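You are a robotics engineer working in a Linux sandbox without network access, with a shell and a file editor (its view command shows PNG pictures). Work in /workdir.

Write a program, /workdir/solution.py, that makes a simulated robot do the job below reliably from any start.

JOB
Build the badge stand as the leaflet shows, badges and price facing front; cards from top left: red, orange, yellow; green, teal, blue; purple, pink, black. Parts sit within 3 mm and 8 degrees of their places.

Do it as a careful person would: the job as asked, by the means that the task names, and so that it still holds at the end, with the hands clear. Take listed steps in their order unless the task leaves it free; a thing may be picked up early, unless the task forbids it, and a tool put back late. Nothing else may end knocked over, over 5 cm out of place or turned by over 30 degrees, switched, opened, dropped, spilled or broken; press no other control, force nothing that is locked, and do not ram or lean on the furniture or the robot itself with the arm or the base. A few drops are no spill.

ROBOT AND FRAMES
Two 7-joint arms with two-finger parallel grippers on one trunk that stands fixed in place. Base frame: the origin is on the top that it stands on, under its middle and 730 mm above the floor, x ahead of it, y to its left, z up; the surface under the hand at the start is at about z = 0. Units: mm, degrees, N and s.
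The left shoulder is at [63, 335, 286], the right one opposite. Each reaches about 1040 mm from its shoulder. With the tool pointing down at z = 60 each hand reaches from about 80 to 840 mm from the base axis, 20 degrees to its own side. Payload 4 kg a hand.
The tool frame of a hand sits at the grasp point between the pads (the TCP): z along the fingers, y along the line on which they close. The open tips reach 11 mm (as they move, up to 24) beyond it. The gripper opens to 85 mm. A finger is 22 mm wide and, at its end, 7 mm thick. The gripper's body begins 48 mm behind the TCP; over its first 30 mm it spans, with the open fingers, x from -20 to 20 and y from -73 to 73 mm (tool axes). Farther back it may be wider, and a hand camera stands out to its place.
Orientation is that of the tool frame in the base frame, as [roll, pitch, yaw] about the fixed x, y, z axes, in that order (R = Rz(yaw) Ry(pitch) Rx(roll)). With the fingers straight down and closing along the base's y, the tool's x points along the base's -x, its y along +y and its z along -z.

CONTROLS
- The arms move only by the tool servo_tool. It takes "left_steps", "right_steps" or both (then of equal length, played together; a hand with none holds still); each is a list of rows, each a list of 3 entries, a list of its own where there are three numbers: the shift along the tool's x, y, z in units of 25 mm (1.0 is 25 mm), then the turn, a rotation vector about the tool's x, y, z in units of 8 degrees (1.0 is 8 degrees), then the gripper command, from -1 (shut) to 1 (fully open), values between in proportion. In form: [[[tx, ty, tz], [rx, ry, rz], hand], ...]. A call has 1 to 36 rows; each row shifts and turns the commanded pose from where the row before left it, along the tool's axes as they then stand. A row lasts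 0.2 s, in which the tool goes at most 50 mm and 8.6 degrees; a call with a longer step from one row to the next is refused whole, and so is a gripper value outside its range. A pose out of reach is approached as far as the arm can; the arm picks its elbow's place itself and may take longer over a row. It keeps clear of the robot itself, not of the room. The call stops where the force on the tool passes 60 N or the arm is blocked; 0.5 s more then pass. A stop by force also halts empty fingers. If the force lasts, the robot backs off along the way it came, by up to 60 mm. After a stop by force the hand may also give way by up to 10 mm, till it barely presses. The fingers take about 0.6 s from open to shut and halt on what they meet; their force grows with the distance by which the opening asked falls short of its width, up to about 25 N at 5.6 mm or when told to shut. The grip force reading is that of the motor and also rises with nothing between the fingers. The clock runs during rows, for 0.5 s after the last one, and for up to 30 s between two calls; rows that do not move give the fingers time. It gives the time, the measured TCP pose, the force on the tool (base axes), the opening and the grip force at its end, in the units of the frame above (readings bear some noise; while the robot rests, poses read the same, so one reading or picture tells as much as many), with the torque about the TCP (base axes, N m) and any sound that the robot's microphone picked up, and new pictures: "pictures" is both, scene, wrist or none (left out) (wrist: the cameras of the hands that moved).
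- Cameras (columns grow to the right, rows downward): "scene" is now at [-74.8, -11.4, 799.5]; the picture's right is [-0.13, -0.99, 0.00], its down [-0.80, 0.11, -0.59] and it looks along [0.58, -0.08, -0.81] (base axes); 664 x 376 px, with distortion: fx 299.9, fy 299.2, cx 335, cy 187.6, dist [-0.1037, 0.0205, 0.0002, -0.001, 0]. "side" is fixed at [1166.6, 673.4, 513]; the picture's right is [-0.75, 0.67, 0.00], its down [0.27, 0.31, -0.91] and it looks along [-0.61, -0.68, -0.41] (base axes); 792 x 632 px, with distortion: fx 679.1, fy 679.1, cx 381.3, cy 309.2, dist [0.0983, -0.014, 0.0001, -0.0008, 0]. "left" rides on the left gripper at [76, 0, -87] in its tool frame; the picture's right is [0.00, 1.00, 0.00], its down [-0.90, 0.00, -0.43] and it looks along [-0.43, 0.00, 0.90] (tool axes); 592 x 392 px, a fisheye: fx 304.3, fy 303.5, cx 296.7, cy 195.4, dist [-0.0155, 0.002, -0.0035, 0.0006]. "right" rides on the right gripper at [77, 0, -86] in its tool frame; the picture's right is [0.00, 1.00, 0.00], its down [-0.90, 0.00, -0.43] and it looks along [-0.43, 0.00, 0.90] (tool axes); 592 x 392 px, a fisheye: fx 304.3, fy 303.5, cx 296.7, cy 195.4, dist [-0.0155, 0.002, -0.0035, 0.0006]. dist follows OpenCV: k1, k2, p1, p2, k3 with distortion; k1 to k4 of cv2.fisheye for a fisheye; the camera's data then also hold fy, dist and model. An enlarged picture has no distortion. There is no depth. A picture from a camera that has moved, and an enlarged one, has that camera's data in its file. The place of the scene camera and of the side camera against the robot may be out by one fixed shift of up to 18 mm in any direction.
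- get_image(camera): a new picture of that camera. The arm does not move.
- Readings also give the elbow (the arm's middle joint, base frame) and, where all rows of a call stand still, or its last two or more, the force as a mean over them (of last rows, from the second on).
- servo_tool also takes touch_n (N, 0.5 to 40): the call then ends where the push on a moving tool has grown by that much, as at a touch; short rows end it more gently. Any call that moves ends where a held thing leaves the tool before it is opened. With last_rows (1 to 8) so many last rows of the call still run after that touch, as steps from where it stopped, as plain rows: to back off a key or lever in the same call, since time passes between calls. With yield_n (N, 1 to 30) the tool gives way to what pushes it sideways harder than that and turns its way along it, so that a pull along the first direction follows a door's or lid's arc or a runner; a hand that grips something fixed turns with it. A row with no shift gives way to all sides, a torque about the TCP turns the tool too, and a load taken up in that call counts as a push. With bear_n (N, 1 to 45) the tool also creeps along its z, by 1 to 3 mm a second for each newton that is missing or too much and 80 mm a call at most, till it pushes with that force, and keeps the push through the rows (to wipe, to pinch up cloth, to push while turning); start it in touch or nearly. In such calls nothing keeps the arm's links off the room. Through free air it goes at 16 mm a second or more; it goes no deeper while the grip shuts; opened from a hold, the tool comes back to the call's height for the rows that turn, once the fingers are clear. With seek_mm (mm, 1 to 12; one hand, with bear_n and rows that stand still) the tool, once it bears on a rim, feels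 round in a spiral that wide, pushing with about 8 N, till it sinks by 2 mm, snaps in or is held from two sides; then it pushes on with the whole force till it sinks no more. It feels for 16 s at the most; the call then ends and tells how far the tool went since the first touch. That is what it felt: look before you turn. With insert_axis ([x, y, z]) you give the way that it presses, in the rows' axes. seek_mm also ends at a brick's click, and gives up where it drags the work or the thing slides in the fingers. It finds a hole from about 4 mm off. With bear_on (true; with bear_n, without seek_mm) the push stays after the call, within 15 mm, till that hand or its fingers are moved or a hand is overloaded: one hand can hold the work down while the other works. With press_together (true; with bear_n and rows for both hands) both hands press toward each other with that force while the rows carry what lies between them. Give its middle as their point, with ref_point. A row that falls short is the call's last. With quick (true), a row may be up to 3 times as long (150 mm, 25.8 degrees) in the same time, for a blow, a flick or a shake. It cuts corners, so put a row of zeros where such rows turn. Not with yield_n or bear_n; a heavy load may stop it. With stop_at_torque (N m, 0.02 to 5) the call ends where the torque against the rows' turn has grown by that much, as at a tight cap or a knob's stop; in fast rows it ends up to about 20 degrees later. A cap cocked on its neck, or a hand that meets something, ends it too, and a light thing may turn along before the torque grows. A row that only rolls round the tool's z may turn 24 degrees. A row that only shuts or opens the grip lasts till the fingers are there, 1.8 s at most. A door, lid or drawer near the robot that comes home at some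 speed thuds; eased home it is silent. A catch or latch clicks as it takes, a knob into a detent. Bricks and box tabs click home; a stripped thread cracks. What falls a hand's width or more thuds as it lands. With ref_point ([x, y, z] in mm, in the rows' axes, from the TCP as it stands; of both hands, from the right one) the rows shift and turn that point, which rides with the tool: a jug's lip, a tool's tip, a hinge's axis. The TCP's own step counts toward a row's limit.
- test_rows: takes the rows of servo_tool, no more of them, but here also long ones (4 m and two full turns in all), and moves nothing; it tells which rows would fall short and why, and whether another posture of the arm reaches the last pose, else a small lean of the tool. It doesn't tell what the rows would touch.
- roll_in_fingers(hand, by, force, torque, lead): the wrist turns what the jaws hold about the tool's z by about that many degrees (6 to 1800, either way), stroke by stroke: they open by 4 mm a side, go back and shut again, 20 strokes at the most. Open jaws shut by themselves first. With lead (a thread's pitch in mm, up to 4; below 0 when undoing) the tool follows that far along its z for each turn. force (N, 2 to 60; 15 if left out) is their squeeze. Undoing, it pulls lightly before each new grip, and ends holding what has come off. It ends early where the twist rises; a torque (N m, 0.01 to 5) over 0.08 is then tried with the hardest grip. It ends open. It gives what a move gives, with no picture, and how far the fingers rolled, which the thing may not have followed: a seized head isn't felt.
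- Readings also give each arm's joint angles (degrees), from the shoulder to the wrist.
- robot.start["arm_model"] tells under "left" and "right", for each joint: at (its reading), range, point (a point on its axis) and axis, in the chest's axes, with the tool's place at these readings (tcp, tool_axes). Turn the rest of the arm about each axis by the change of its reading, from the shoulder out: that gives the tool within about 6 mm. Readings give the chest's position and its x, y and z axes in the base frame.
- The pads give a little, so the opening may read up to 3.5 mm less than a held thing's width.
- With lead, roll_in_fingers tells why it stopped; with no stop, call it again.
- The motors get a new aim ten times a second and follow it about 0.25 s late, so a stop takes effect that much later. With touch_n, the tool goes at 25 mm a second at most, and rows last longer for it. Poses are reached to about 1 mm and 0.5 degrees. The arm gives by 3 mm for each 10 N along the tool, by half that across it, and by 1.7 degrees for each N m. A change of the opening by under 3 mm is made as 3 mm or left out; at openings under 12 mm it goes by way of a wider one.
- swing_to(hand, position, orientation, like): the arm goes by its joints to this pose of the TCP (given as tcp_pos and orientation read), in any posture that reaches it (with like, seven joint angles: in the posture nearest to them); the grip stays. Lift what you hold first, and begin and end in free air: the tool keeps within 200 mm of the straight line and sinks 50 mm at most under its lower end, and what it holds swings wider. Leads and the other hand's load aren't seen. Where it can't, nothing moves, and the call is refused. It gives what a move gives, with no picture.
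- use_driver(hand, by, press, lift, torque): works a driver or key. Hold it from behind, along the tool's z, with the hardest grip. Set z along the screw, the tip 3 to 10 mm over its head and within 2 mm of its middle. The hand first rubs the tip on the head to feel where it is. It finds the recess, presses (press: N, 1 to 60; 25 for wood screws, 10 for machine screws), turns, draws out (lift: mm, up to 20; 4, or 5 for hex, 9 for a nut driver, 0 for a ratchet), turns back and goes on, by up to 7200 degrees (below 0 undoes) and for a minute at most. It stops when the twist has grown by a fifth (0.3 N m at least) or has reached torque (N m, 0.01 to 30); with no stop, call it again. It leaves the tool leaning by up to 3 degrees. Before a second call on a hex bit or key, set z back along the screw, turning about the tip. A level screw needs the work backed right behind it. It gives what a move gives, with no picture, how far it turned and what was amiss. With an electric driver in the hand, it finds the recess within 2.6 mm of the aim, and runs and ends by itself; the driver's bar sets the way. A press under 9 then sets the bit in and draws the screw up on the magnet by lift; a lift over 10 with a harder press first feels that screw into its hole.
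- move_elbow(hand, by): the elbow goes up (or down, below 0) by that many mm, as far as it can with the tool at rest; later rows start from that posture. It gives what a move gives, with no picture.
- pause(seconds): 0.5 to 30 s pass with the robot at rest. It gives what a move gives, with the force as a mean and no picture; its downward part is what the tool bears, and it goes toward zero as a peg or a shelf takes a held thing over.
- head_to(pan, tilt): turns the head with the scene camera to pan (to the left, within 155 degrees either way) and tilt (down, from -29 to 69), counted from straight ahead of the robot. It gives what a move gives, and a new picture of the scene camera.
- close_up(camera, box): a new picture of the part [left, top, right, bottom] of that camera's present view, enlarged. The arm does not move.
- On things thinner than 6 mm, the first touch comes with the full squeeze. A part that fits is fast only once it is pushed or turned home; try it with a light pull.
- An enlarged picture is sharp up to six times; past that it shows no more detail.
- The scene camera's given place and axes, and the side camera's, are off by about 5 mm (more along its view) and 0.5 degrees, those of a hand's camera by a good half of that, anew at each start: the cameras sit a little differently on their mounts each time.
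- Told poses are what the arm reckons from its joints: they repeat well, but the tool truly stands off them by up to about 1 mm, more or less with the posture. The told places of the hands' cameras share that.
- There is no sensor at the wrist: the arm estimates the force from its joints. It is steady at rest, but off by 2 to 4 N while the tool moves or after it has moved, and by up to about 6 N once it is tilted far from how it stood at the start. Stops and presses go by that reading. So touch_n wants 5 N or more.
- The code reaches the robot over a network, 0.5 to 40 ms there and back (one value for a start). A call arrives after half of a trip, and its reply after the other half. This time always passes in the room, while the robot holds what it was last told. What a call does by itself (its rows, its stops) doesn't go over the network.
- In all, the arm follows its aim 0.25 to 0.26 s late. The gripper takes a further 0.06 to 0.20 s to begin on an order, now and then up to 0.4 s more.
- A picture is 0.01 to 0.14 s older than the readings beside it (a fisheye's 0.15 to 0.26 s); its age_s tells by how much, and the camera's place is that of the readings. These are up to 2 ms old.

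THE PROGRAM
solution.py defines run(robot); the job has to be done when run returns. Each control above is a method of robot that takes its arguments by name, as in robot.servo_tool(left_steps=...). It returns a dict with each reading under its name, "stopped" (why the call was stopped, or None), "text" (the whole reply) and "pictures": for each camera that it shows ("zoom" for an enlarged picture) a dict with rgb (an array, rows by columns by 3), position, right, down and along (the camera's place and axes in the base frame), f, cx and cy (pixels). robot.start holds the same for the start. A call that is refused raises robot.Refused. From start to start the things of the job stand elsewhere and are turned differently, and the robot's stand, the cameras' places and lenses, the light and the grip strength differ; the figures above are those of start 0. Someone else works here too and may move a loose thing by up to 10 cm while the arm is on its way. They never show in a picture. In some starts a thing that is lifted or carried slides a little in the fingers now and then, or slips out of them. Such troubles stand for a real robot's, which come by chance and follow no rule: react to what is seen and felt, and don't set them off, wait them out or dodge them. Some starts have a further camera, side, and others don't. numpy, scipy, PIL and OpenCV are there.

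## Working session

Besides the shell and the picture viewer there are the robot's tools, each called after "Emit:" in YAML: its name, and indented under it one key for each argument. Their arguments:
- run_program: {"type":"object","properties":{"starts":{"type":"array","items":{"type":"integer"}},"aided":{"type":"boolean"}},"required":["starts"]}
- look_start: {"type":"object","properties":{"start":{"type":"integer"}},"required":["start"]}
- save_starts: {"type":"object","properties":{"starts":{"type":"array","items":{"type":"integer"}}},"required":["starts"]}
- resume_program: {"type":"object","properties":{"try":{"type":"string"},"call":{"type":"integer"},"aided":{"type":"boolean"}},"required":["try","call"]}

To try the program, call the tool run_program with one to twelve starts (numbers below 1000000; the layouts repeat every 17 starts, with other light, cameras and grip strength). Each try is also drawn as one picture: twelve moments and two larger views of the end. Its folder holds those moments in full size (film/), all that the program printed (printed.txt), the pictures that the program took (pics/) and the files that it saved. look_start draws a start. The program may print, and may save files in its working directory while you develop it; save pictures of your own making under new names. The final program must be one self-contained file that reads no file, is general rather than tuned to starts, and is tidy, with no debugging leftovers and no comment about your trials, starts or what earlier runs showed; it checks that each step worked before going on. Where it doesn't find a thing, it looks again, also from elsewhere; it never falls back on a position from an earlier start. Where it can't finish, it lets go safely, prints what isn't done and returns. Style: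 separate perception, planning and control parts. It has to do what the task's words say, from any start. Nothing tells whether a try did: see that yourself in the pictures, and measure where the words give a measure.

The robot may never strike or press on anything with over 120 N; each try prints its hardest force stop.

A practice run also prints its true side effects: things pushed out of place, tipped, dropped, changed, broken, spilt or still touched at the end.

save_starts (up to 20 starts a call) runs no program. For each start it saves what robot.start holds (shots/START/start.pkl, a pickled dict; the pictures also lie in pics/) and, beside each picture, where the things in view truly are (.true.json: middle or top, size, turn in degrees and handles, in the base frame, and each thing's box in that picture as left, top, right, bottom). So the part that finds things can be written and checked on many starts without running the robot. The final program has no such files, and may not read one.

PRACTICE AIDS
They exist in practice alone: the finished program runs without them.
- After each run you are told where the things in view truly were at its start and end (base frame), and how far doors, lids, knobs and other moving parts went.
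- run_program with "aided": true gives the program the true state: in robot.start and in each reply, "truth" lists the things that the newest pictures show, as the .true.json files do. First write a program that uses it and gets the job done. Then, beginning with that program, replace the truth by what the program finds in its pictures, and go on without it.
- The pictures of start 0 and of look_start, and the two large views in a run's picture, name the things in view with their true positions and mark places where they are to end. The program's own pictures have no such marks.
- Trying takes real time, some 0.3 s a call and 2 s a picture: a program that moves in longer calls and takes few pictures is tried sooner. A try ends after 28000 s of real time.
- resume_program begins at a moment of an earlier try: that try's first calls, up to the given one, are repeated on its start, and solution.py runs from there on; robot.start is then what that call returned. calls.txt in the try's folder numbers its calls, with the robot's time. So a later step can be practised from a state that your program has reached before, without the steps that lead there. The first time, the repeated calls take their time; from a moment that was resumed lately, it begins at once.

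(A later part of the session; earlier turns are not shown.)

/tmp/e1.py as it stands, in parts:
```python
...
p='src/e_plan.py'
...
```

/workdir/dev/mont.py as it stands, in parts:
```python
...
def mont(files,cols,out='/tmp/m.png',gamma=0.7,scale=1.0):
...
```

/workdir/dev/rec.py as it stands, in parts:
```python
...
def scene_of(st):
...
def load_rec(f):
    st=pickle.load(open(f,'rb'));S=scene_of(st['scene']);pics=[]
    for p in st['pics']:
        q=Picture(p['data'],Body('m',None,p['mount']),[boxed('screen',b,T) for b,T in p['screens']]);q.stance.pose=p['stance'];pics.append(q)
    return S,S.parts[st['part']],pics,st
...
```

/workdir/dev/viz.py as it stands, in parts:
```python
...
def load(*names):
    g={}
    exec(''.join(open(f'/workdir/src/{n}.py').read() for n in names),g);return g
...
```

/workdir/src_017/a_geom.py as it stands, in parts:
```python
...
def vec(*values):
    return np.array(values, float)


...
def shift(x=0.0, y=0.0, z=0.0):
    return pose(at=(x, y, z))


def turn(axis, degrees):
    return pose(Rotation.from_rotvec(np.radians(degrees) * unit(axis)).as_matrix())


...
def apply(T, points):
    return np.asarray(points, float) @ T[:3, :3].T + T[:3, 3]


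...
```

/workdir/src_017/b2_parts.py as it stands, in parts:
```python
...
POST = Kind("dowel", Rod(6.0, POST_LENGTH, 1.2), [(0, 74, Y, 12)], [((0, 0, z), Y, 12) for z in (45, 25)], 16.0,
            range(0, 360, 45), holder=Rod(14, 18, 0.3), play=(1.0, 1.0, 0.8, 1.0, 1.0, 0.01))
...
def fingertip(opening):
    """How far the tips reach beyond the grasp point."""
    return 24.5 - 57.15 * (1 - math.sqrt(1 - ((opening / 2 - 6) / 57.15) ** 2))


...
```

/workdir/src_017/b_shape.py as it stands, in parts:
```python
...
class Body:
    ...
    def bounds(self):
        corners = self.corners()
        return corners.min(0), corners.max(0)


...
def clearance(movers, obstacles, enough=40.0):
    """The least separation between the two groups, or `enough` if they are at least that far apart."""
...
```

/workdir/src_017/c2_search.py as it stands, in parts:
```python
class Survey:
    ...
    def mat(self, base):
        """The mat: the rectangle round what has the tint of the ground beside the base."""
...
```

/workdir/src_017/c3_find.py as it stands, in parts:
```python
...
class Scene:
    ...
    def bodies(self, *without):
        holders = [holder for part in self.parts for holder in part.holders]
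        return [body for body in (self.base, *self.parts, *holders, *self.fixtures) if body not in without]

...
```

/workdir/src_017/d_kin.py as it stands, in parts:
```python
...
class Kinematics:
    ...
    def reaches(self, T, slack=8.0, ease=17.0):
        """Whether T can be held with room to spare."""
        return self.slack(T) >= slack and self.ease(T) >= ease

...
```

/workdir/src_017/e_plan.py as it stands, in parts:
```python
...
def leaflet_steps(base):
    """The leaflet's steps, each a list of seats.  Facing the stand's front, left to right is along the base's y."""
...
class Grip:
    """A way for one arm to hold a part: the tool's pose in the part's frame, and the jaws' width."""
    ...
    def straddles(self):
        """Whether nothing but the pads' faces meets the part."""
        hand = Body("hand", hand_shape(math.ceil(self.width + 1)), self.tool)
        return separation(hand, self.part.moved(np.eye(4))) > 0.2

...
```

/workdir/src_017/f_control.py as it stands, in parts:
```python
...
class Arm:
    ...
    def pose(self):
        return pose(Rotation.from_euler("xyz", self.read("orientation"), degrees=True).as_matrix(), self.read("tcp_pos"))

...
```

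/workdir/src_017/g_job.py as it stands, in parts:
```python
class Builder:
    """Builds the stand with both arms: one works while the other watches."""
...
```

```bash
cd /workdir && cat src/b2_parts.py src/b_shape.py
```

```text
# ============================================================================
# The kit.  A part's origin is the middle of its foot, x runs along it, z is up,
# and a printed front faces -y.  The base's origin is the middle of its top and
# its x points to the stand's front.
# ============================================================================

MAT_TOP = 9.0
BASE_SIZE = (178.0, 250.0, 20.0)
CHEEK_SLOT = (-9.0, 98.0)
SLATE_SLOT = 76.0
CHEEK_STEPS = ((46.0, 35.0), (0.0, 65.0), (-46.0, 95.0))
CHEEK_NOTCH = (23.5, 6.0)
RAIL_SIZE = (256.0, 22.0, 22.0)
RAIL_NOTCH = (7.0, 5.0)
CARD_PITCH = 62.0
CARD_LEAN = 2.0
POST_HOLE = 114.0
POST_LENGTH = 104.0
HEADER_HEIGHT = 42.0
CARD_ROWS = (("red", "orange", "yellow"), ("green", "teal", "blue"), ("purple", "pink", "black"))


def base_shape():
    shape = Shape()
    a, b, depth = BASE_SIZE[0] / 2, BASE_SIZE[1] / 2, BASE_SIZE[2]
    shape.plate([(-a, -depth), (a, -depth), (a, 0), (-a, 0)], 2 * b, foot=False)
    shape.solid((-a, -b, -depth), (a, b, 0))
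    for side in (-1, 1):
        shape.slot(vec(CHEEK_SLOT[0], side * CHEEK_SLOT[1], 0), X * 70.6, Y * 3.2)
    shape.slot(vec(SLATE_SLOT, 0, 0), X * 1.7, Y * 35.5)
    return shape


def cheek_shape():
    shape = Shape()
    outline, risers = [(-70, 0), (70, 0)], (70, 23, -23, -70)
    for (x, top), front, back in zip(CHEEK_STEPS, risers, risers[1:]):
        near, far, floor = x + CHEEK_NOTCH[0] / 2, x - CHEEK_NOTCH[0] / 2, top - CHEEK_NOTCH[1]
        outline += [(front, top), (near, top), (near, floor), (far, floor), (far, top), (back, top)]
        shape.solid((front, -3, 0), (-70, 3, floor))
        shape.solid((front, -3, 0), (near, 3, top))
        shape.solid((far, -3, 0), (back, 3, top))
    shape.plate(outline, 6.0)
    return shape


def bar_shape(height, notches=()):
    shape = Shape()
    a, b = RAIL_SIZE[0] / 2, RAIL_SIZE[1] / 2
    half, depth = RAIL_NOTCH[0] / 2, RAIL_NOTCH[1]
    cuts = [corner for x in notches for corner in ((x - half, 0), (x - half, depth), (x + half, depth), (x + half, 0))]
    shape.plate([(-a, 0), *cuts, (a, 0), (a, height), (-a, height)], 2 * b + 0.15)
    shape.solid((-a, -b, 0), (a, b, height))
    return shape


def rail_shape(drilled):
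    top = RAIL_SIZE[2]
    shape = bar_shape(top, (-CHEEK_SLOT[1], CHEEK_SLOT[1]))
    for x in (-CARD_PITCH, 0, CARD_PITCH):
        shape.slot(vec(x, 0, top), X * 28.5, Y * 1.1)
    for x in (-POST_HOLE, POST_HOLE) if drilled else ():
        shape.ring(vec(x, 0, top), 6.1, Z, hole=True)
    return shape


def header_shape():
    shape = bar_shape(HEADER_HEIGHT)
    for side in (-1, 1):
        shape.ring(vec(side * POST_HOLE, 0, 0), 6.1, -Z, hole=True)
        for a, b, face, inward in shape.frame(vec(0, side * 11.1, 21), X * 120, Z * 17, side * Y):
            shape.edge(a, b, face, face, dark=inward)
    return shape


def sheet_shape(width, thickness, height):
    shape = Shape()
    a, cut = width / 2, 1.5
    shape.plate([(cut - a, 0), (a - cut, 0), (a, cut), (a, height), (-a, height), (-a, cut)], thickness)
    shape.solid((-a, -thickness / 2, 0), (a, thickness / 2, height))
    return shape


def card_shape():
    shape = sheet_shape(56.0, 1.5, 70.0)
    for a, b, face, _ in shape.frame(vec(0, -0.9, 35.9), X * 25.25, Z * 23.3, -Y):
        shape.edge(a, b, face, face)
    shape.solid((-18, -7, 26), (18, 0, 46))
    shape.solid((-12, -7, 17), (12, 0, 55))
    return shape


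def holder_shape(length, width, height):
    shape = Shape()
    a = length / 2
    shape.plate([(-a, 0), (a, 0), (a, height), (-a, height)], width, foot=False)
    shape.solid((-a, -width / 2, 0), (a, width / 2, height))
    return shape


def leaflet_shape():
    shape = Shape()
    shape.plate([(-210, 0), (210, 0), (210, 297), (-210, 297)], 1.0)
    shape.solid((-210, 0, 0), (210, 3, 297))
    return shape


class Kind:
    """A sort of part: its shape, the holder it waits in, and how it is gripped and seated.

    pinches  grips from above that leave the foot free: (x, lowest z of the pads, closing axis, width)
    clasps   grips for a part that lies anyhow: (middle, closing axis, width)
    depth    how far it sinks into its place
    turns    the ways round that it fits there
    heel     how far it is tipped to enter with one corner first
    play     how far it may stray in its place, along and about its axes
    slump    how far it tips forward there once it is let go
    flips    the ways to lie that have the same outline: (axis, angle)
    printed  the band of heights where its front is printed
    """

    def __init__(self, name, shape, pinches=(), clasps=(), depth=11.0, turns=(0,), heel=0.0, holder=None,
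                 play=(1.0, 1.0, 0.8, 1.5, 0.3, 0.8), slump=0.0, flips=(), printed=None):
        self.name, self.shape, self.pinches, self.clasps, self.holder = name, shape, pinches, clasps, holder
        self.depth, self.turns, self.heel, self.play, self.slump = depth, turns, heel, np.array(play), slump
        self.printed = printed
        self.height = shape.corners[:, 2].max()
        self.middle = Z * self.height / 2
        self.flips = [shift(*self.middle) @ turn(*flip) @ shift(*-self.middle) for flip in ((Z, 0), *flips)]
        self.foot = np.outer((-1, 1), X * (0 if isinstance(shape, Rod) else shape.corners[:, 0].max()))
        self.landmarks = np.vstack([s.landmarks() for s in (shape, holder) if s])


def bar_kind(name, shape, height, lows, depth, rolls):
    places = (0, -20, 20, -45, 45, -66, 66, -76, 76)
    pinches = [(x, low, Y, RAIL_SIZE[1]) for low in lows for x in places]
    clasps = [((x, 0, height / 2), axis, width) for x in (*places, -112, 112)
              for axis, width in ((Y, RAIL_SIZE[1]), (Z, height))]
    return Kind(name, shape, pinches, clasps, depth, (0, 180),
                play=(1.0, 1.0, 0.8, 0.4, 0.15, 0.3), flips=[(X, roll) for roll in rolls])


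HALF_TURNS = ((X, 180), (Y, 180), (Z, 180))
BASE = Kind("base", base_shape(), play=(0.9, 0.9, 0.7, 0.06, 0.06, 0.1))
LEAFLET = Kind("leaflet", leaflet_shape())
CHEEK = Kind("cheek", cheek_shape(), [(-40, 62, Y, 6), (-52, 62, Y, 6), (8, 40, Y, 6), (25, 24, Y, 6)],
             [((17, 0, 32.5), Z, 65), ((-10, 0, 32.5), Z, 65), ((-46.5, 0, 79), X, 47), ((36, 0, 17.5), Z, 35),
              ((62, 0, 17.5), Z, 35), *(((x, 0, z), Y, 6) for x, z in ((0, 18), (-52, 18), (52, 18), (-52, 75)))],
             heel=1.9, holder=holder_shape(80, 26.6, 14), play=(1.0, 1.0, 0.8, 0.6, 0.1, 0.2))
RAIL = bar_kind("plain rail", rail_shape(False), RAIL_SIZE[2], (4, 11), 11.0, (90, 180, 270))
DRILLED = bar_kind("drilled rail", rail_shape(True), RAIL_SIZE[2], (4, 11), 11.0, (90, 180, 270))
HEADER = bar_kind("header", header_shape(), HEADER_HEIGHT, (16, 26), 16.0, (180,))
CARD = Kind("card", card_shape(), [(x, 58.5, Y, 1.5) for x in (0, -15, 15)],
            [((0, -2.6, 36), X, 38), *(((0, 0, z), X, 56) for z in (35, 25, 45, 12, 58)), ((0, -2.6, 36), Z, 38),
             *(((x, 0, z), Y, 1.5) for x, z in ((0, 5), (-22, 6), (22, 6), (-22, 64), (22, 64), (0, 65))),
             *(((x, 0, 35), Z, 70) for x in (-17, 17, 0))],
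            holder=holder_shape(48, 16.3, 10), play=(0.8, 0.6, 0.8, 2.0, 0.3, 0.6), slump=4.0,
            flips=HALF_TURNS, printed=(30, 63))
POST = Kind("dowel", Rod(6.0, POST_LENGTH, 1.2), [(0, 74, Y, 12)], [((0, 0, z), Y, 12) for z in (45, 25)], 16.0,
            range(0, 360, 45), holder=Rod(14, 18, 0.3), play=(1.0, 1.0, 0.8, 1.0, 1.0, 0.01))
SLATE = Kind("price slate", sheet_shape(70.0, 3.0, 32.0), [(0, 14, X, 70)],
             [*(((x, 0, 16), Z, 32) for x in (0, -12, 12)), ((0, 0, 16), Y, 3)], 9.0,
             heel=2.8, holder=holder_shape(48, 15.8, 12), flips=HALF_TURNS, printed=(19.5, 27))
KIT = {HEADER: 1, RAIL: 2, DRILLED: 1, CHEEK: 2, POST: 2, CARD: 9, SLATE: 1}


class Part(Body):
    """A part of the kit, with the holder that it came in, if it has one.

    `anchor` is where it was found or built in; later measurements start from there, so they do not drift.
    """

    def __init__(self, kind, at):
        super().__init__(kind.name, kind.shape, at)
        self.kind = kind
        self.holders = [Body("holder", kind.holder, levelled(at))] if kind.holder else []
        self.tint = None
        self.anchor = at

    @property
    def middle(self):
        return apply(self.pose, self.kind.middle)

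    @property
    def stands(self):
        """Whether it stands on its foot in a slot or a hole, where the fingers will set it straight."""
        return self.kind.holder is not None and tilt_of(self.pose) < 9

    @property
    def gripped(self):
        """The pose that it takes between the fingers."""
        return levelled(self.pose) if self.stands else self.pose


# ============================================================================
# The robot's hand, in its tool frame.
# ============================================================================

CAMERA_MOUNT = shift(76.5, 0, -86.2) @ turn(Z, 90) @ turn(X, -25.5)
PAD_HALF = 11.0


def fingertip(opening):
    """How far the tips reach beyond the grasp point."""
    return 24.5 - 57.15 * (1 - math.sqrt(1 - ((opening / 2 - 6) / 57.15) ** 2))


@functools.lru_cache(maxsize=None)
def hand_shape(opening):
    shape = Shape()
    inner, tip, knuckle = opening / 2, fingertip(opening), 64 + opening * 10 / 85
    heights = [tip - 37, tip - 42, *np.linspace(tip - 47, -70, 7)]
    outer = [inner + 22, inner + 29, *np.minimum(np.linspace(inner + 37, knuckle + 8, 6), knuckle)]
    within = np.maximum(np.linspace(inner + 1, 4, 8), 4)
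    for s in (-1, 1):
        shape.solid((-PAD_HALF, s * inner, tip - 38), (PAD_HALF, s * (inner + 6.6), tip))
        shape.solid((-9, s * inner, tip - 38), (9, s * (inner + 13.5), tip - 6))
        for i, wide in enumerate((14, 14, 14, 20, 20, 20, 20, 20)):
            shape.solid((-wide, s * within[i], heights[i + 1]), (wide, s * outer[i], heights[i]))
    shape.solid((-20, -42, -100), (20, 42, -48))
    shape.solid((-39, -39, -145), (39, 39, -100))
    shape.solid((-47, -47, -355), (47, 47, -145))
    shape.solid((-57, -20, -123), (-30, 20, -82))
    shape.solid((62, -16, -116), (100, 16, -82))
    shape.solid((40, -47, -178), (88, 47, -138))
    return shape


def link_body(a, b, radius):
    half = np.linalg.norm(b - a) / 2
    return Body("arm", block((-half - radius, -radius, -radius), (half, radius, radius)), spanning(a, b))


# ============================================================================
# Shapes: the edges that a camera can measure and the boxes that fill the room.
# ============================================================================


class Shape:
    """Edges cut into short probes, each with its two faces, plus the outline's long edges whole, plus solid boxes."""

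    PROBE = 6.0
    WIDE = 50.0

    def __init__(self):
        self.rows = []
        self.outline = []
        self.boxes = []
        self.table = None

    def edge(self, a, b, face1, face2, widths=(WIDE, WIDE), dark=(0, 0, 0), trim=0.8):
        """An edge between two faces of the given widths; `dark` points to its darker side."""
        a, b = np.asarray(a, float), np.asarray(b, float)
        length = np.linalg.norm(b - a)
        trim = min(trim / length, 0.25)
        cuts = np.linspace(trim, 1 - trim, max(1, int(length / self.PROBE + 0.37)) + 1)
        for s, t in zip(cuts, cuts[1:]):
            self.rows.append(np.concatenate([a + s * (b - a), a + t * (b - a), face1, face2, dark, widths]))

    def solid(self, low, high):
        low, high = np.asarray(low, float), np.asarray(high, float)
        self.boxes.append(((low + high) / 2, np.abs(high - low) / 2))

    def plate(self, outline, thickness, foot=True):
        """A plate along x and z; the outline (x, z) runs anticlockwise from the foot's left end."""
        corners = [vec(x, 0, z) for x, z in outline]
        sides = list(zip(corners, corners[1:] + corners[:1]))
        normals = [np.cross(unit(b - a), -Y) for a, b in sides]
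        lengths = [np.linalg.norm(b - a) for a, b in sides]
        half = Y * thickness / 2
        for i, (a, b) in enumerate(sides):
            if lengths[i] > 2 and (foot or i > 0):
                for s in (-1, 1):
                    self.edge(a + s * half, b + s * half, normals[i], s * Y, (thickness, self.WIDE))
            if lengths[i] > 10:
                self.outline += [(a + s * half, b + s * half) for s in ((-1, 1) if thickness > 4 else (0,))]
            if normals[i - 1] @ (b - a) < 0 and (foot or i > 1):
                self.edge(a - half, a + half, normals[i - 1], normals[i], (lengths[i - 1], lengths[i]))

    def frame(self, centre, u, v, face):
        """The four edges of a dark opening, or of a print, with half sides u and v."""
        for side, run in ((u, v), (-u, v), (v, u), (-v, u)):
            yield centre + side - run, centre + side + run, face, -unit(side)

    def slot(self, centre, u, v):
        for a, b, face, inward in self.frame(centre, u, v, Z):
            self.edge(a, b, face, face, dark=inward, trim=0.5)

    def ring(self, centre, radius, face, hole=False, count=12):
        for angle in np.arange(count) * 2 * math.pi / count:
            out = vec(math.cos(angle), math.sin(angle), 0)
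            run = np.cross(Z, out) * radius * 0.2
            mid = centre + out * radius * 0.994
            self.edge(mid - run, mid + run, face, face, dark=-out * hole, trim=0)

    def probes(self, eye):
        """Rows of (start, end, face 1, face 2, dark side, face widths) for an eye in this frame."""
        if self.table is None:
            self.table = np.array(self.rows)
        return self.table

    def landmarks(self):
        """The probes that lie the same from wherever they are seen."""
        return self.probes(None)

    def solids(self):
        return np.array([box[0] for box in self.boxes]), np.array([box[1] for box in self.boxes])

    def corners(self):
        signs = np.array(list(itertools.product((-1, 1), repeat=3)))
        return np.vstack([centre + signs * half for centre, half in self.boxes])

    def ball(self):
        low, high = self.corners.min(0), self.corners.max(0)
        return (low + high) / 2, np.linalg.norm(high - low) / 2


class Rod(Shape):
    """A chamfered round post, whose outline depends on where it is seen from."""

    def __init__(self, radius, length, chamfer):
        super().__init__()
        self.radius, self.length, self.chamfer = radius, length, chamfer
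        self.solid((-radius, -radius, 0), (radius, radius, length))
        self.outline = [apply(turn(Z, angle), [(radius, 0, 0), (radius, 0, length)]) for angle in range(0, 360, 60)]

    def probes(self, eye):
        seen = Shape()
        near = unit(vec(eye[0], eye[1], 0))
        side = np.cross(Z, near)
        grazing = self.radius / max(math.hypot(eye[0], eye[1]), self.radius * 1.01)
        for s in (-1, 1):
            out = self.radius * (grazing * near + s * math.sqrt(1 - grazing ** 2) * side)
            seen.edge(out + Z * 2 * self.chamfer, out + Z * (self.length - 2 * self.chamfer), near, near)
        for end, outward in ((Z * self.length, Z), (Z * 0, -Z)):
            facing = unit(eye - end) @ outward
            if facing > 0.15:
                seen.ring(end, self.radius - self.chamfer, outward)
                continue
            for angle in np.radians([-50, -25, 0, 25, 50]):
                out = math.cos(angle) * near + math.sin(angle) * side
                mid = end + out * self.radius - self.chamfer * (outward if facing < -0.7 else out)
                run = np.cross(Z, out) * 0.8
                seen.edge(mid - run, mid + run, out, out, trim=0)
        return seen.probes(eye)

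    def landmarks(self):
        top = Shape()
        top.ring(Z * self.length, self.radius - self.chamfer / 2, Z)
        return top.landmarks()


class Body:
    """A thing with a shape and a believed pose."""

    def __init__(self, name, shape, at):
        self.name, self.shape, self.pose = name, shape, at

    def moved(self, to):
        return Body(self.name, self.shape, to)

    def corners(self):
        return apply(self.pose, self.shape.corners)

    def bounds(self):
        corners = self.corners()
        return corners.min(0), corners.max(0)


def separation(a, b):
    """A lower bound of the distance between two bodies; negative where they overlap."""
    T = inv(a.pose) @ b.pose
    R = T[:3, :3]
    crossed = np.cross(np.eye(3)[:, None], R.T[None]).reshape(9, 3)
    axes = np.vstack([np.eye(3), R.T, unit(crossed[np.linalg.norm(crossed, axis=1) > 0.05])])
    (ca, ha), (cb, hb) = a.shape.solids, b.shape.solids
    apart = np.abs((ca @ axes.T)[:, None] - (apply(T, cb) @ axes.T)[None])
    return (apart - (ha @ np.abs(axes.T))[:, None] - (hb @ np.abs(axes @ R).T)[None]).max(-1).min()


def clearance(movers, obstacles, enough=40.0):
    """The least separation between the two groups, or `enough` if they are at least that far apart."""
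    least = enough
    for a in movers:
        low, high = a.bounds()
        for b in obstacles:
            other_low, other_high = b.bounds()
            if max((low - other_high).max(), (other_low - high).max()) < least:
                least = min(least, separation(a, b))
    return least


def block(low, high):
    shape = Shape()
    shape.solid(low, high)
    return shape
```

```bash
cd /workdir && cat dev/rec.py dev/t_resc.py dev/t_rec.py dev/viz.py dev/mont.py; ls runs/017_start49/*.pkl | grep -v '/f[0-9]' | xargs -n1 basename | tr '\n' ' '; grep -E "JAW_ROOM|LIFT|HOVER|SEATED|_DOUBT" src/d_kin.py | head; for s in 54 55; do echo "== $s"; grep -E "DROP|LOOKING|FOUND|RESCUE|HANDED|SETDOWN|TROUBLE|wayup|END|NOREACH|recover" runs/017_start$s/trace.txt | cut -c1-190 | uniq -f2 | tail -32|head -28; done
```

```text
import pickle,sys,glob,numpy as np
sys.path.insert(0,'/workdir/dev');from refit import *
def scene_of(st):
    K={k.name:k for k in KIT};S=Scene.__new__(Scene);S.base=Part(BASE,st['base']);S.mistaken=[];S.parts=[]
    S.mat=boxed('mat',*st['mat']);S.ground=[S.mat,Body('table',block((-200,-1000,-40),(1200,1000,0)),np.eye(4))]
    S.fixtures=[Part(LEAFLET,T) for T in st['fixtures']]
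    for k,n,T,hs,tint,por in st['parts']:
        p=Part(K[k],T);p.name,p.tint=n,tint
        for h,H in zip(p.holders,hs): h.pose=H
        S.parts.append(p)
    return S
def load_rec(f):
    st=pickle.load(open(f,'rb'));S=scene_of(st['scene']);pics=[]
    for p in st['pics']:
        q=Picture(p['data'],Body('m',None,p['mount']),[boxed('screen',b,T) for b,T in p['screens']]);q.stance.pose=p['stance'];pics.append(q)
    return S,S.parts[st['part']],pics,st
def recs(run): return sorted(glob.glob(f'/workdir/runs/{run}/rec*.pkl'),key=lambda f:int(f.split('rec')[-1][:-4]))
import sys,time;sys.path.insert(0,'/workdir/dev');from rec import *
import os
snap=pickle.load(open('/workdir/runs/016_start42/seat03.pkl','rb'))
class R: start=snap['start']
B=Builder(R());B.arms[0].readings.update(snap['readings'])
CASES=[('013_start0',0,4),('013_start4',0,1),('013_start14',0,1),('013_start16',0,5),('014_start19',0,0),('014_start23',0,2),('015_start27',0,0),('016_start40',0,0),('016_start42',4,10)]
for a in sys.argv[1:]:
    run,i,k=CASES[int(a)]
    S,p,pics,st=load_rec(recs(run)[i]);cache=f'/tmp/pose{a}.npy'
    if not os.path.exists(cache):
        t=time.time();S.recover(p,pics,st['usual'],st['region'][0]);S.tell_way_up(p,pics);np.save(cache,p.pose);print('find',round(time.time()-t))
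    p.pose=np.load(cache)
    seats=[s for step in leaflet_steps(S.base) for s in step]
    for s in seats[:k]:
        s.part=next((q for q in S.parts if s.suits(q) and gap(q.pose,s.goal())[0]<8),None)
    seat=seats[k];t=time.time()
    d=choose_grip(B.arms,p,seat,S);t1=time.time()
    gr=choose_rescue(B.arms,[p],seat,S);t2=time.time()
    print(run,p.name,seat.name,'direct',d and d.tool[:3,3],f'{t1-t:.1f}s {t2-t1:.1f}s')
    if gr:
        o=B.other(gr.arm);h,at=next(hand_overs(gr,o,seat,S));h=h.turned(h.spin)
        print('  rescue',gr.arm.side,gr.width,gr.opening,'tip',apply(gr.tool,Z*fingertip(gr.width)),'dir',gr.tool[:3,2],'lean',round(180-tilt_of(gr.at(p.pose))),'\n  taker',h.tool[:3,3],h.tool[:3,2],'at',at[:3,3],[x.arm.kin.posture(x.at(at)).round() for x in (gr,h)])
        for x in B.arms: x.aim=parked(x);x.load=None
        gr.arm.load,gr.arm.hold=p,inv(gr.tool)
        r1=route(gr.arm,raised(gr.at(p.pose),22),gr.at(at),S.bodies(p),o.laden(o.aim))
        so=standing_off(h,at,gr.arm.bodies(gr.at(at)));r2=route(o,o.aim,so,S.bodies(p),gr.arm.laden(gr.at(at)))
        print('  routes',r1 and len(r1),r2 and len(r2),gap(so,h.at(at))[0])
        if p.kind.printed:
            sh=next(showings(gr,o,S),None);print('  show',sh and [(T[:3,3],T[:3,2],x.kin.posture(T).round()) for T,x in zip(sh,(gr.arm,o))],
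              sh and [bool(route(gr.arm,raised(gr.at(p.pose),22),sh[0],S.bodies(p),o.laden(o.aim))),bool(route(o,o.aim,sh[1],S.bodies(p),gr.arm.laden(sh[0])))])
        gr.arm.load=None
import sys,time;sys.path.insert(0,'/workdir/dev');from rec import *
CASES=[('013_start0',0),('013_start4',0),('013_start14',0),('013_start16',0),('014_start19',0),('014_start23',0),('015_start27',0),('016_start40',0),('016_start42',4)]
log=[];T0=g['try_pose']
def tp(pics,part,*a):
    r=T0(pics,part,*a);log.append(f'{apply(r.poses[0],part.kind.middle).round().astype(int)}m{r.merit:.0f}/g{r.grade:.2f}');return r
g['try_pose']=tp
for a in sys.argv[1:]:
    run,i=CASES[int(a)] if a.isdigit() else (a.split(':')[0],int(a.split(':')[1]))
    f=recs(run)[i];S,p,pics,st=load_rec(f);c=st['region'];c=c[0] if isinstance(c,tuple) else c
    t=time.time();log.clear();ok=S.recover(p,pics,st['usual'],c);t=time.time()-t
    print(run,p.name,ok,f'{t:.0f}s',p.middle.round(1),'\n   ',*sorted(set(log),key=lambda s:-float(s.split('m')[1].split('/')[0]))[:7])
    log.clear();S.tell_way_up(p,pics);print('    flips',*[l.split(']')[1] for l in log],'y',p.pose[:3,1],'z',p.pose[:3,2])
import cv2,numpy as np,sys
sys.path.insert(0,'/workdir/dev');from mont import mont
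ALL='a_geom b_shape b2_parts c_fit c2_search c2b_cloud c3_find d_kin e_plan f_control g_job'.split()
def load(*names):
    g={}
    exec(''.join(open(f'/workdir/src/{n}.py').read() for n in names),g);return g
def overlay(g,pic,bodies,others=(),label='',up=1):
    im=np.clip(pic.rgb[...,::-1],0,255).astype(np.uint8).copy()
    if up>1: im=cv2.resize(im,None,fx=up,fy=up,interpolation=cv2.INTER_CUBIC)
    for b in bodies:
        p=g['Probes'](pic,b,list(bodies)+list(others))
        for a,c in zip(*p.ends):
            m=(a+c)/2;a=m+(a-m)*.5;c=m+(c-m)*.5
            cv2.line(im,tuple(int(v) for v in ((a+.5)*up-.5)*16),tuple(int(v) for v in ((c+.5)*up-.5)*16),(255,0,255),1,cv2.LINE_AA,4)
    cv2.putText(im,label,(5,22),0,.7,(0,255,255),2)
    return im
import sys,cv2,numpy as np
def mont(files,cols,out='/tmp/m.png',gamma=0.7,scale=1.0):
    ims=[cv2.imread(f) if isinstance(f,str) else f for f in files]
    h=max(i.shape[0] for i in ims);w=max(i.shape[1] for i in ims)
    ims=[np.pad(i,((0,h-i.shape[0]),(0,w-i.shape[1]),(0,0))) for i in ims]
    while len(ims)%cols: ims.append(np.zeros_like(ims[0]))
    m=np.vstack([np.hstack(ims[i:i+cols]) for i in range(0,len(ims),cols)])
    m=((m/255.)**gamma*255).astype(np.uint8)
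    if scale!=1: m=cv2.resize(m,None,fx=scale,fy=scale,interpolation=cv2.INTER_AREA)
    cv2.imwrite(out,m)
if __name__=='__main__': mont(sys.argv[2:],int(sys.argv[1]))
lost178.pkl lost240.pkl lost405.pkl lost450.pkl lost54.pkl lost592.pkl rec196.pkl rec256.pkl rec419.pkl rec466.pkl rec606.pkl rec68.pkl search.pkl seat00.pkl seat01.pkl seat02.pkl seat03.pkl seat04.pkl seat05.pkl seat06.pkl seat07.pkl seat08.pkl seat09.pkl seat10.pkl seat11.pkl seat12.pkl seat13.pkl seat14.pkl seat15.pkl seat15b.pkl seat15bb.pkl seat15bbb.pkl seat15bbbb.pkl seat15bbbbb.pkl seat17.pkl way269.pkl way284.pkl way430.pkl way444.pkl way478.pkl way495.pkl way618.pkl LIFT = 22.0
HIGH_HOVER = 12.0
LOW_HOVER = 4.0
FIRM_DOUBT = (0.8, 0.4, 0.8, 0.3, 0.6, 0.3)
HOLD_DOUBT = (2.0, 0.5, 2.0, 0.4, 2.0, 0.4)
STANDING_DOUBT = (1.5, 1.5, 0.8, 1.5, 0.1, 1.0)
LYING_DOUBT = (2.0, 2.0, 0.8, 0.3, 0.3, 0.6)
SLID_DOUBT = (3.0, 0.6, 3.0, 0.5, 5.0, 0.5)
JAW_ROOM = (7.5, 5.5, 4.0)
SEATED_MM = 2.5
== 54
[751 t=1737] TROUBLE in fill Trouble there is no grip for the right dowel
[751 t=1737]  RESCUE
[751 t=1737] TROUBLE in rescue Trouble there is no grip for the right dowel
[751 t=1737] TROUBLE in fill Trouble there is no grip for the right dowel
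[751 t=1737]  RESCUE
[751 t=1737] TROUBLE in rescue Trouble there is no grip for the right dowel
[751 t=1737] TROUBLE in fill Trouble there is no grip for the right dowel
[751 t=1737]  RESCUE
[751 t=1737] TROUBLE in rescue Trouble there is no grip for the right dowel
[751 t=1737] TROUBLE in fill Trouble there is no grip for the right dowel
[760 t=1762]  DROP price slate [644.41  13.82  65.83]
[761 t=1763]  LOOKING for price slate [644.44  13.74  49.83] lost761
[777 t=1804]   recover True
[777 t=1804]  FOUND price slate [646.07  19.44  35.06] x [0.01 1.   0.03] z [ 0.04 -0.03  1.  ] TRUE price slate [645.0, 21.0, 41.0] yaw 90.0 tilt 8 z [20.0, 62.0]
[786 t=1841] TROUBLE in pick Mislaid the price slate is not rightly between the fingers
[786 t=1841]  LOOKING for price slate [645.48  19.85  19.08] lost786
[803 t=1884]   recover True
[803 t=1884]  FOUND price slate [646.15  16.09  34.27] x [0.01 1.   0.04] z [ 0.01 -0.04  1.  ] TRUE price slate [645.0, 20.0, 41.0] yaw 90.0 tilt 8 z [20.0, 62.0]
[812 t=1926] TROUBLE in pick Mislaid the price slate is not rightly between the fingers
[812 t=1926]  LOOKING for price slate [645.97  16.67  18.29] lost812
[829 t=1968]   recover True
[841 t=2014]   wayup False y [-0.01 -0.02  1.  ] z [-0.   -1.   -0.02]
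[859 t=2064]   recover False
[877 t=2126]   recover True
[885 t=2165]   NOREACH right 1
[885 t=2165]   wayup False y [-0.  0.  1.] z [ 0.  1. -0.]
[902 t=2209]   recover True
[902 t=2209]  FOUND price slate [645.35  14.92  35.53] x [-0.  1. -0.] z [0. 0. 1.] TRUE price slate [645.0, 17.0, 40.0] yaw 90.0 tilt 8 z [20.0, 61.0]
== 55
[491 t=1235]   wayup False y [ 0. -0.  1.] z [-1. -0.  0.]
[506 t=1271]   NOREACH right 1
[506 t=1271]   recover True
[522 t=1342]   wayup False y [-0.85 -0.09 -0.52] z [-0.11  0.99  0.  ]
[522 t=1342] TROUBLE in find_again Trouble the teal card is not to be seen
[522 t=1342] TROUBLE in fill Trouble the teal card is not to be seen
[545 t=1386]  RESCUE
[545 t=1386] TROUBLE in rescue Trouble there is no grip for the teal card
[545 t=1386] TROUBLE in fill Trouble there is no grip for the teal card
[547 t=1394]  RESCUE
[547 t=1394] TROUBLE in rescue Trouble there is no grip for the teal card
[547 t=1394] TROUBLE in fill Trouble there is no grip for the teal card
[608 t=1490]  RESCUE
[608 t=1490] TROUBLE in rescue Trouble there is no grip for the teal card
[608 t=1490] TROUBLE in fill Trouble there is no grip for the teal card
[610 t=1498]  RESCUE
[610 t=1498] TROUBLE in rescue Trouble there is no grip for the teal card
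[610 t=1498] TROUBLE in fill Trouble there is no grip for the teal card
[653 t=1581]  RESCUE
[653 t=1581] TROUBLE in rescue Trouble there is no grip for the teal card
[653 t=1581] TROUBLE in fill Trouble there is no grip for the teal card
[654 t=1587]   NOREACH right 1
[654 t=1587]  RESCUE
[654 t=1587] TROUBLE in rescue Trouble there is no grip for the teal card
[654 t=1587] TROUBLE in fill Trouble there is no grip for the teal card
[654 t=1587]   NOREACH right 1
[669 t=1632]  DROP header [ 638.34 -324.75   71.4 ]
[670 t=1634]  LOOKING for header [ 638.32 -324.79   50.4 ] lost670
```

```bash
cd /workdir && cat > dev/show_rec.py <<'E'
import sys;sys.path.insert(0,'/workdir/dev');from rec import *
# show_rec.py file [n]  : pictures of a recover call
f=sys.argv[1];S,p,pics,st=load_rec(f)
ims=[np.clip(q.rgb[...,::-1],0,255).astype(np.uint8) for q in pics][:int(sys.argv[2]) if len(sys.argv)>2 else 6]
mont(ims,3,scale=float(sys.argv[3]) if len(sys.argv)>3 else 1)
print(p.name,[i.shape for i in ims],{k:(v['centre'],v['yaw'],v['tilt']) for k,v in st['truth'].items() if p.name.split()[0] in k})
E
ls runs/017_start54/{rec,way}*.pkl runs/017_start55/{rec,way}*.pkl runs/017_start48/{rec,way}*.pkl runs/017_start51/{rec,way}*.pkl| sed 's/runs.017_start//' | tr '\n' ' '; grep -A14 "DROP teal" runs/017_start55/trace.txt | cut -c1-260; python3 dev/show_rec.py runs/017_start54/rec777.pkl
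```

```text
48/rec350.pkl 48/rec457.pkl 48/rec614.pkl 48/rec663.pkl 48/rec692.pkl 48/way367.pkl 48/way382.pkl 48/way472.pkl 48/way486.pkl 48/way625.pkl 48/way639.pkl 48/way677.pkl 48/way707.pkl 51/rec158.pkl 51/rec240.pkl 51/rec313.pkl 51/rec542.pkl 51/rec701.pkl 51/rec717.pkl 51/rec745.pkl 51/rec771.pkl 51/rec807.pkl 51/rec829.pkl 51/way174.pkl 51/way253.pkl 51/way325.pkl 51/way341.pkl 51/way554.pkl 51/way572.pkl 51/way729.pkl 51/way756.pkl 51/way789.pkl 51/way840.pkl 54/rec219.pkl 54/rec298.pkl 54/rec391.pkl 54/rec488.pkl 54/rec669.pkl 54/rec741.pkl 54/rec777.pkl 54/rec803.pkl 54/rec829.pkl 54/rec859.pkl 54/rec877.pkl 54/rec902.pkl 54/rec96.pkl 54/way111.pkl 54/way234.pkl 54/way313.pkl 54/way403.pkl 54/way417.pkl 54/way500.pkl 54/way516.pkl 54/way681.pkl 54/way750.pkl 54/way841.pkl 54/way885.pkl 55/rec135.pkl 55/rec231.pkl 55/rec376.pkl 55/rec406.pkl 55/rec441.pkl 55/rec474.pkl 55/rec506.pkl 55/rec685.pkl 55/way149.pkl 55/way390.pkl 55/way421.pkl 55/way453.pkl 55/way491.pkl 55/way522.pkl 55/way697.pkl [358 t=766]  DROP teal card [562.17  15.54 239.85]
[359 t=768]   text: heard: thud
[359 t=768]  LOOKING for teal card [560.58  15.59 204.89] lost359
[376 t=812]    likeliest 7 None 12/0.46 -1/0.25 26/0.49 2/0.30
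[376 t=812]    likeliest 7 (71, np.float64(0.57), array([396.93,  43.36,   2.85])) 12/0.46 -1/0.25 26/0.49 2/0.30 -71/0.33 55/0.48 -63/0.34 56/0.54 71/0.57 -43/0.39 -27/0.34 28/0.48 -60/0.34 57/0.46 23/0.40 -27/0.34 -23/0.37 33/0.45 -43/0.31 22/0.44 -3/0.35 26
[376 t=812]   recover True
[377 t=844]   ELBOW right [ 36.  40. -20.  63.  24.  78.  94.] [ 46.  39.   0.  63.  11.  76. 101.]
[377 t=844]   call right stop: out of reach pos [507.   47.7 246.3] F [ 0.3 -1.2 -1. ] w 85.1
[380 t=854]   ELBOW left [ 10.  16.  27.  84.  -7.  81. -73.] [ -9.  16.   0.  83.   0.  81. -81.]
[380 t=854]   call left stop: out of reach pos [479.9 399.7 330.1] F [-0.4 -1.4  0.5] w 85.1
[390 t=871]    likeliest 5 None 28/0.33 -113/0.18 26/0.32 -116/0.17
[390 t=871]   wayup False y [-0.01 -0.05  1.  ] z [ 1.   -0.    0.01]
[391 t=876]   ELBOW left [ 21.  31. -18.  95.   3.  58. 112.] [ 33.  30.   0.  94.  -8.  59. 121.]
[391 t=876]   call left stop: out of reach pos [414.3  53.2 163.7] F [ 0.1  0.1 -1.5] w 85.1
[395 t=888]   ELBOW left [  14.   30.    3.   97.    9.   55. -108.] [  13.   30.    0.   96.   11.   56. -109.]
price slate [(592, 592, 3), (592, 592, 3), (592, 592, 3), (592, 592, 3), (592, 592, 3), (592, 592, 3)] {'price slate': ([645.0, 21.0, 41.0], 90.0, 8)}
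```

View /tmp/m.png

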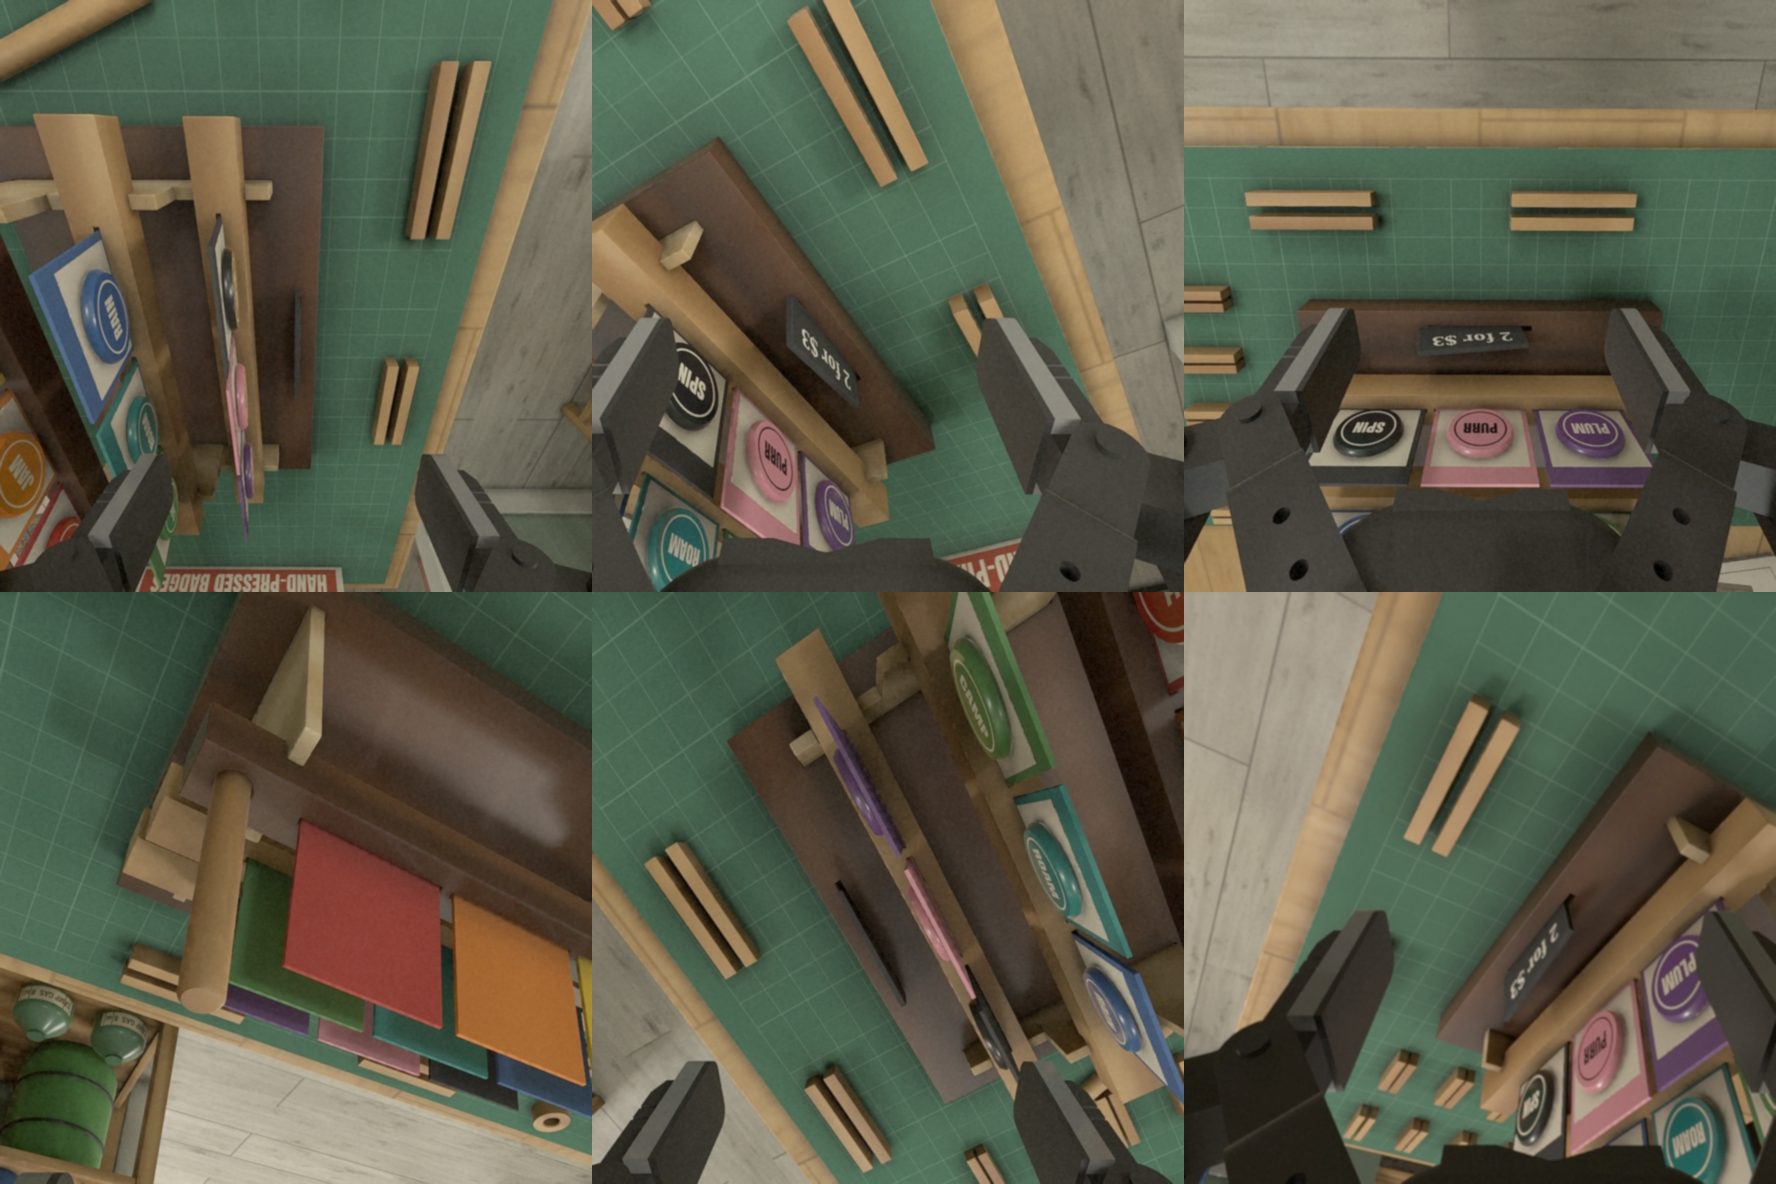

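```bash
cd /workdir && cat > dev/snap.py <<'E'
import sys,time;sys.path.insert(0,'/workdir/dev');from rec import *
def builder(f):
    st=pickle.load(open('/workdir/runs/'+f+'.pkl','rb'))
    class R: start=st['start']
    B=Builder(R());B.arms[0].readings.update(st['readings']);B.scene=scene_of(st['scene']);B.steps=leaflet_steps(B.scene.base)
    for p,q in zip(B.scene.parts,st['scene']['parts']): p.anchor=q[5]
    for x,i in zip(B.seats,st['seats']): x.part=None if i is None else B.scene.parts[i]
    for a,(aim,op,m) in zip(B.arms,st['arms']): a.aim,a.opening,a.mount.pose=aim,op,m
    return B,st
E
cat > /tmp/t1.py <<'E'
import sys;sys.path.insert(0,'/workdir/dev');from snap import *
for f in ('017_start49/seat15b','017_start52/seat15bb','017_start54/seat15bb'):
    B,st=builder(f);S=B.scene;built=[s.part for s in B.seats]
    p=[q for q in S.parts if q.kind is POST and q not in built][0];print(f,p.middle,p.pose[:3,0],p.pose[:3,2], 'mat',S.mat.bounds())
    obst=S.bodies(p)+S.ground
    for z in (45,25,80):
      for way in (1,-1):
        for ang in range(0,360,15):
            along=apply(turn(Y,ang),np.roll(Y,1));fr=pose(np.array([np.cross(way*Y,along),way*Y,along]).T,vec(0,0,z));T=p.pose@fr
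            if T[2,2]<-.85:
              for arm in B.arms[:1]:
                out=[]
                for depth in (4,2):
                    G=T@shift(z=depth-fingertip(12));cl=[(round(clearance(arm.bodies(G,20),[o]),1),o.name) for o in obst];out.append(min(cl))
                print('  ',z,way,ang,T[:3,2],out,arm.kin.reaches(G,6,6),Grip(arm,p,fr@shift(z=4-fingertip(12)),12,0).straddles())
E
python3 /tmp/t1.py | head -40
```

```text
017_start49/seat15b [694.45 178.46  15.61] [ 0.  0. -1.] [-0.95 -0.32 -0.  ] mat (array([ 488., -350.,    0.]), array([812., 384.,   9.]))
   45 1 60 [-0.47 -0.16 -0.87] [(np.float64(-6.0), 'holder'), (np.float64(-4.8), 'holder')] False True
   45 1 75 [-0.25 -0.08 -0.97] [(np.float64(-4.1), 'holder'), (np.float64(-4.1), 'holder')] False True
   45 1 90 [ 0.  0. -1.] [(np.float64(-3.7), 'holder'), (np.float64(-3.7), 'holder')] True True
   45 1 105 [ 0.25  0.08 -0.97] [(np.float64(-3.9), 'holder'), (np.float64(-3.7), 'holder')] True True
   45 1 120 [ 0.47  0.16 -0.87] [(np.float64(-17.5), 'plain rail'), (np.float64(-16.7), 'plain rail')] True True
   45 -1 60 [-0.47 -0.16 -0.87] [(np.float64(-6.0), 'holder'), (np.float64(-4.8), 'holder')] False True
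   45 -1 75 [-0.25 -0.08 -0.97] [(np.float64(-4.1), 'holder'), (np.float64(-4.1), 'holder')] False True
   45 -1 90 [ 0.  0. -1.] [(np.float64(-3.7), 'holder'), (np.float64(-3.7), 'holder')] True True
   45 -1 105 [ 0.25  0.08 -0.97] [(np.float64(-3.9), 'holder'), (np.float64(-3.7), 'holder')] True True
   45 -1 120 [ 0.47  0.16 -0.87] [(np.float64(-20.0), 'yellow card'), (np.float64(-20.0), 'yellow card')] True True
   25 1 60 [-0.47 -0.16 -0.87] [(np.float64(-6.9), 'holder'), (np.float64(-5.9), 'holder')] False True
   25 1 75 [-0.25 -0.08 -0.97] [(np.float64(-6.9), 'holder'), (np.float64(-5.7), 'holder')] False True
   25 1 90 [ 0.  0. -1.] [(np.float64(-6.9), 'holder'), (np.float64(-5.3), 'holder')] True True
   25 1 105 [ 0.25  0.08 -0.97] [(np.float64(-6.9), 'holder'), (np.float64(-6.9), 'holder')] True True
   25 1 120 [ 0.47  0.16 -0.87] [(np.float64(-6.9), 'holder'), (np.float64(-6.9), 'holder')] True True
   25 -1 60 [-0.47 -0.16 -0.87] [(np.float64(-6.9), 'holder'), (np.float64(-5.9), 'holder')] False True
   25 -1 75 [-0.25 -0.08 -0.97] [(np.float64(-6.9), 'holder'), (np.float64(-5.7), 'holder')] False True
   25 -1 90 [ 0.  0. -1.] [(np.float64(-6.9), 'holder'), (np.float64(-5.3), 'holder')] True True
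   25 -1 105 [ 0.25  0.08 -0.97] [(np.float64(-6.9), 'holder'), (np.float64(-6.9), 'holder')] True True
   25 -1 120 [ 0.47  0.16 -0.87] [(np.float64(-13.7), 'plain rail'), (np.float64(-13.7), 'plain rail')] True True
   80 1 60 [-0.47 -0.16 -0.87] [(np.float64(-2.2), 'mat'), (np.float64(-0.5), 'mat')] False True
   80 1 75 [-0.25 -0.08 -0.97] [(np.float64(0.0), 'mat'), (np.float64(2.0), 'mat')] True True
   80 1 90 [ 0.  0. -1.] [(np.float64(-5.7), 'plain rail'), (np.float64(-5.7), 'plain rail')] True True
   80 1 105 [ 0.25  0.08 -0.97] [(np.float64(-14.4), 'plain rail'), (np.float64(-13.0), 'plain rail')] True True
   80 1 120 [ 0.47  0.16 -0.87] [(np.float64(-21.3), 'drilled rail'), (np.float64(-23.3), 'drilled rail')] True True
   80 -1 60 [-0.47 -0.16 -0.87] [(np.float64(-2.2), 'mat'), (np.float64(-0.5), 'mat')] False True
   80 -1 75 [-0.25 -0.08 -0.97] [(np.float64(0.0), 'mat'), (np.float64(2.0), 'mat')] True True
   80 -1 90 [ 0.  0. -1.] [(np.float64(-5.7), 'plain rail'), (np.float64(-5.7), 'plain rail')] True True
   80 -1 105 [ 0.25  0.08 -0.97] [(np.float64(-28.5), 'drilled rail'), (np.float64(-28.5), 'drilled rail')] True True
   80 -1 120 [ 0.47  0.16 -0.87] [(np.float64(-19.1), 'yellow card'), (np.float64(-19.0), 'yellow card')] True TrueTraceback (most recent call last):
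  File "/tmp/t1.py", line 3, in <module>
    B,st=builder(f);S=B.scene;built=[s.part for s in B.seats]
         ~~~~~~~^^^
  File "/workdir/dev/snap.py", line 3, in builder
    st=pickle.load(open('/workdir/runs/'+f+'.pkl','rb'))
                   ~~~~^^^^^^^^^^^^^^^^^^^^^^^^^^^^^^^^
FileNotFoundError: [Errno 2] No such file or directory: '/workdir/runs/017_start52/seat15bb.pkl'
```

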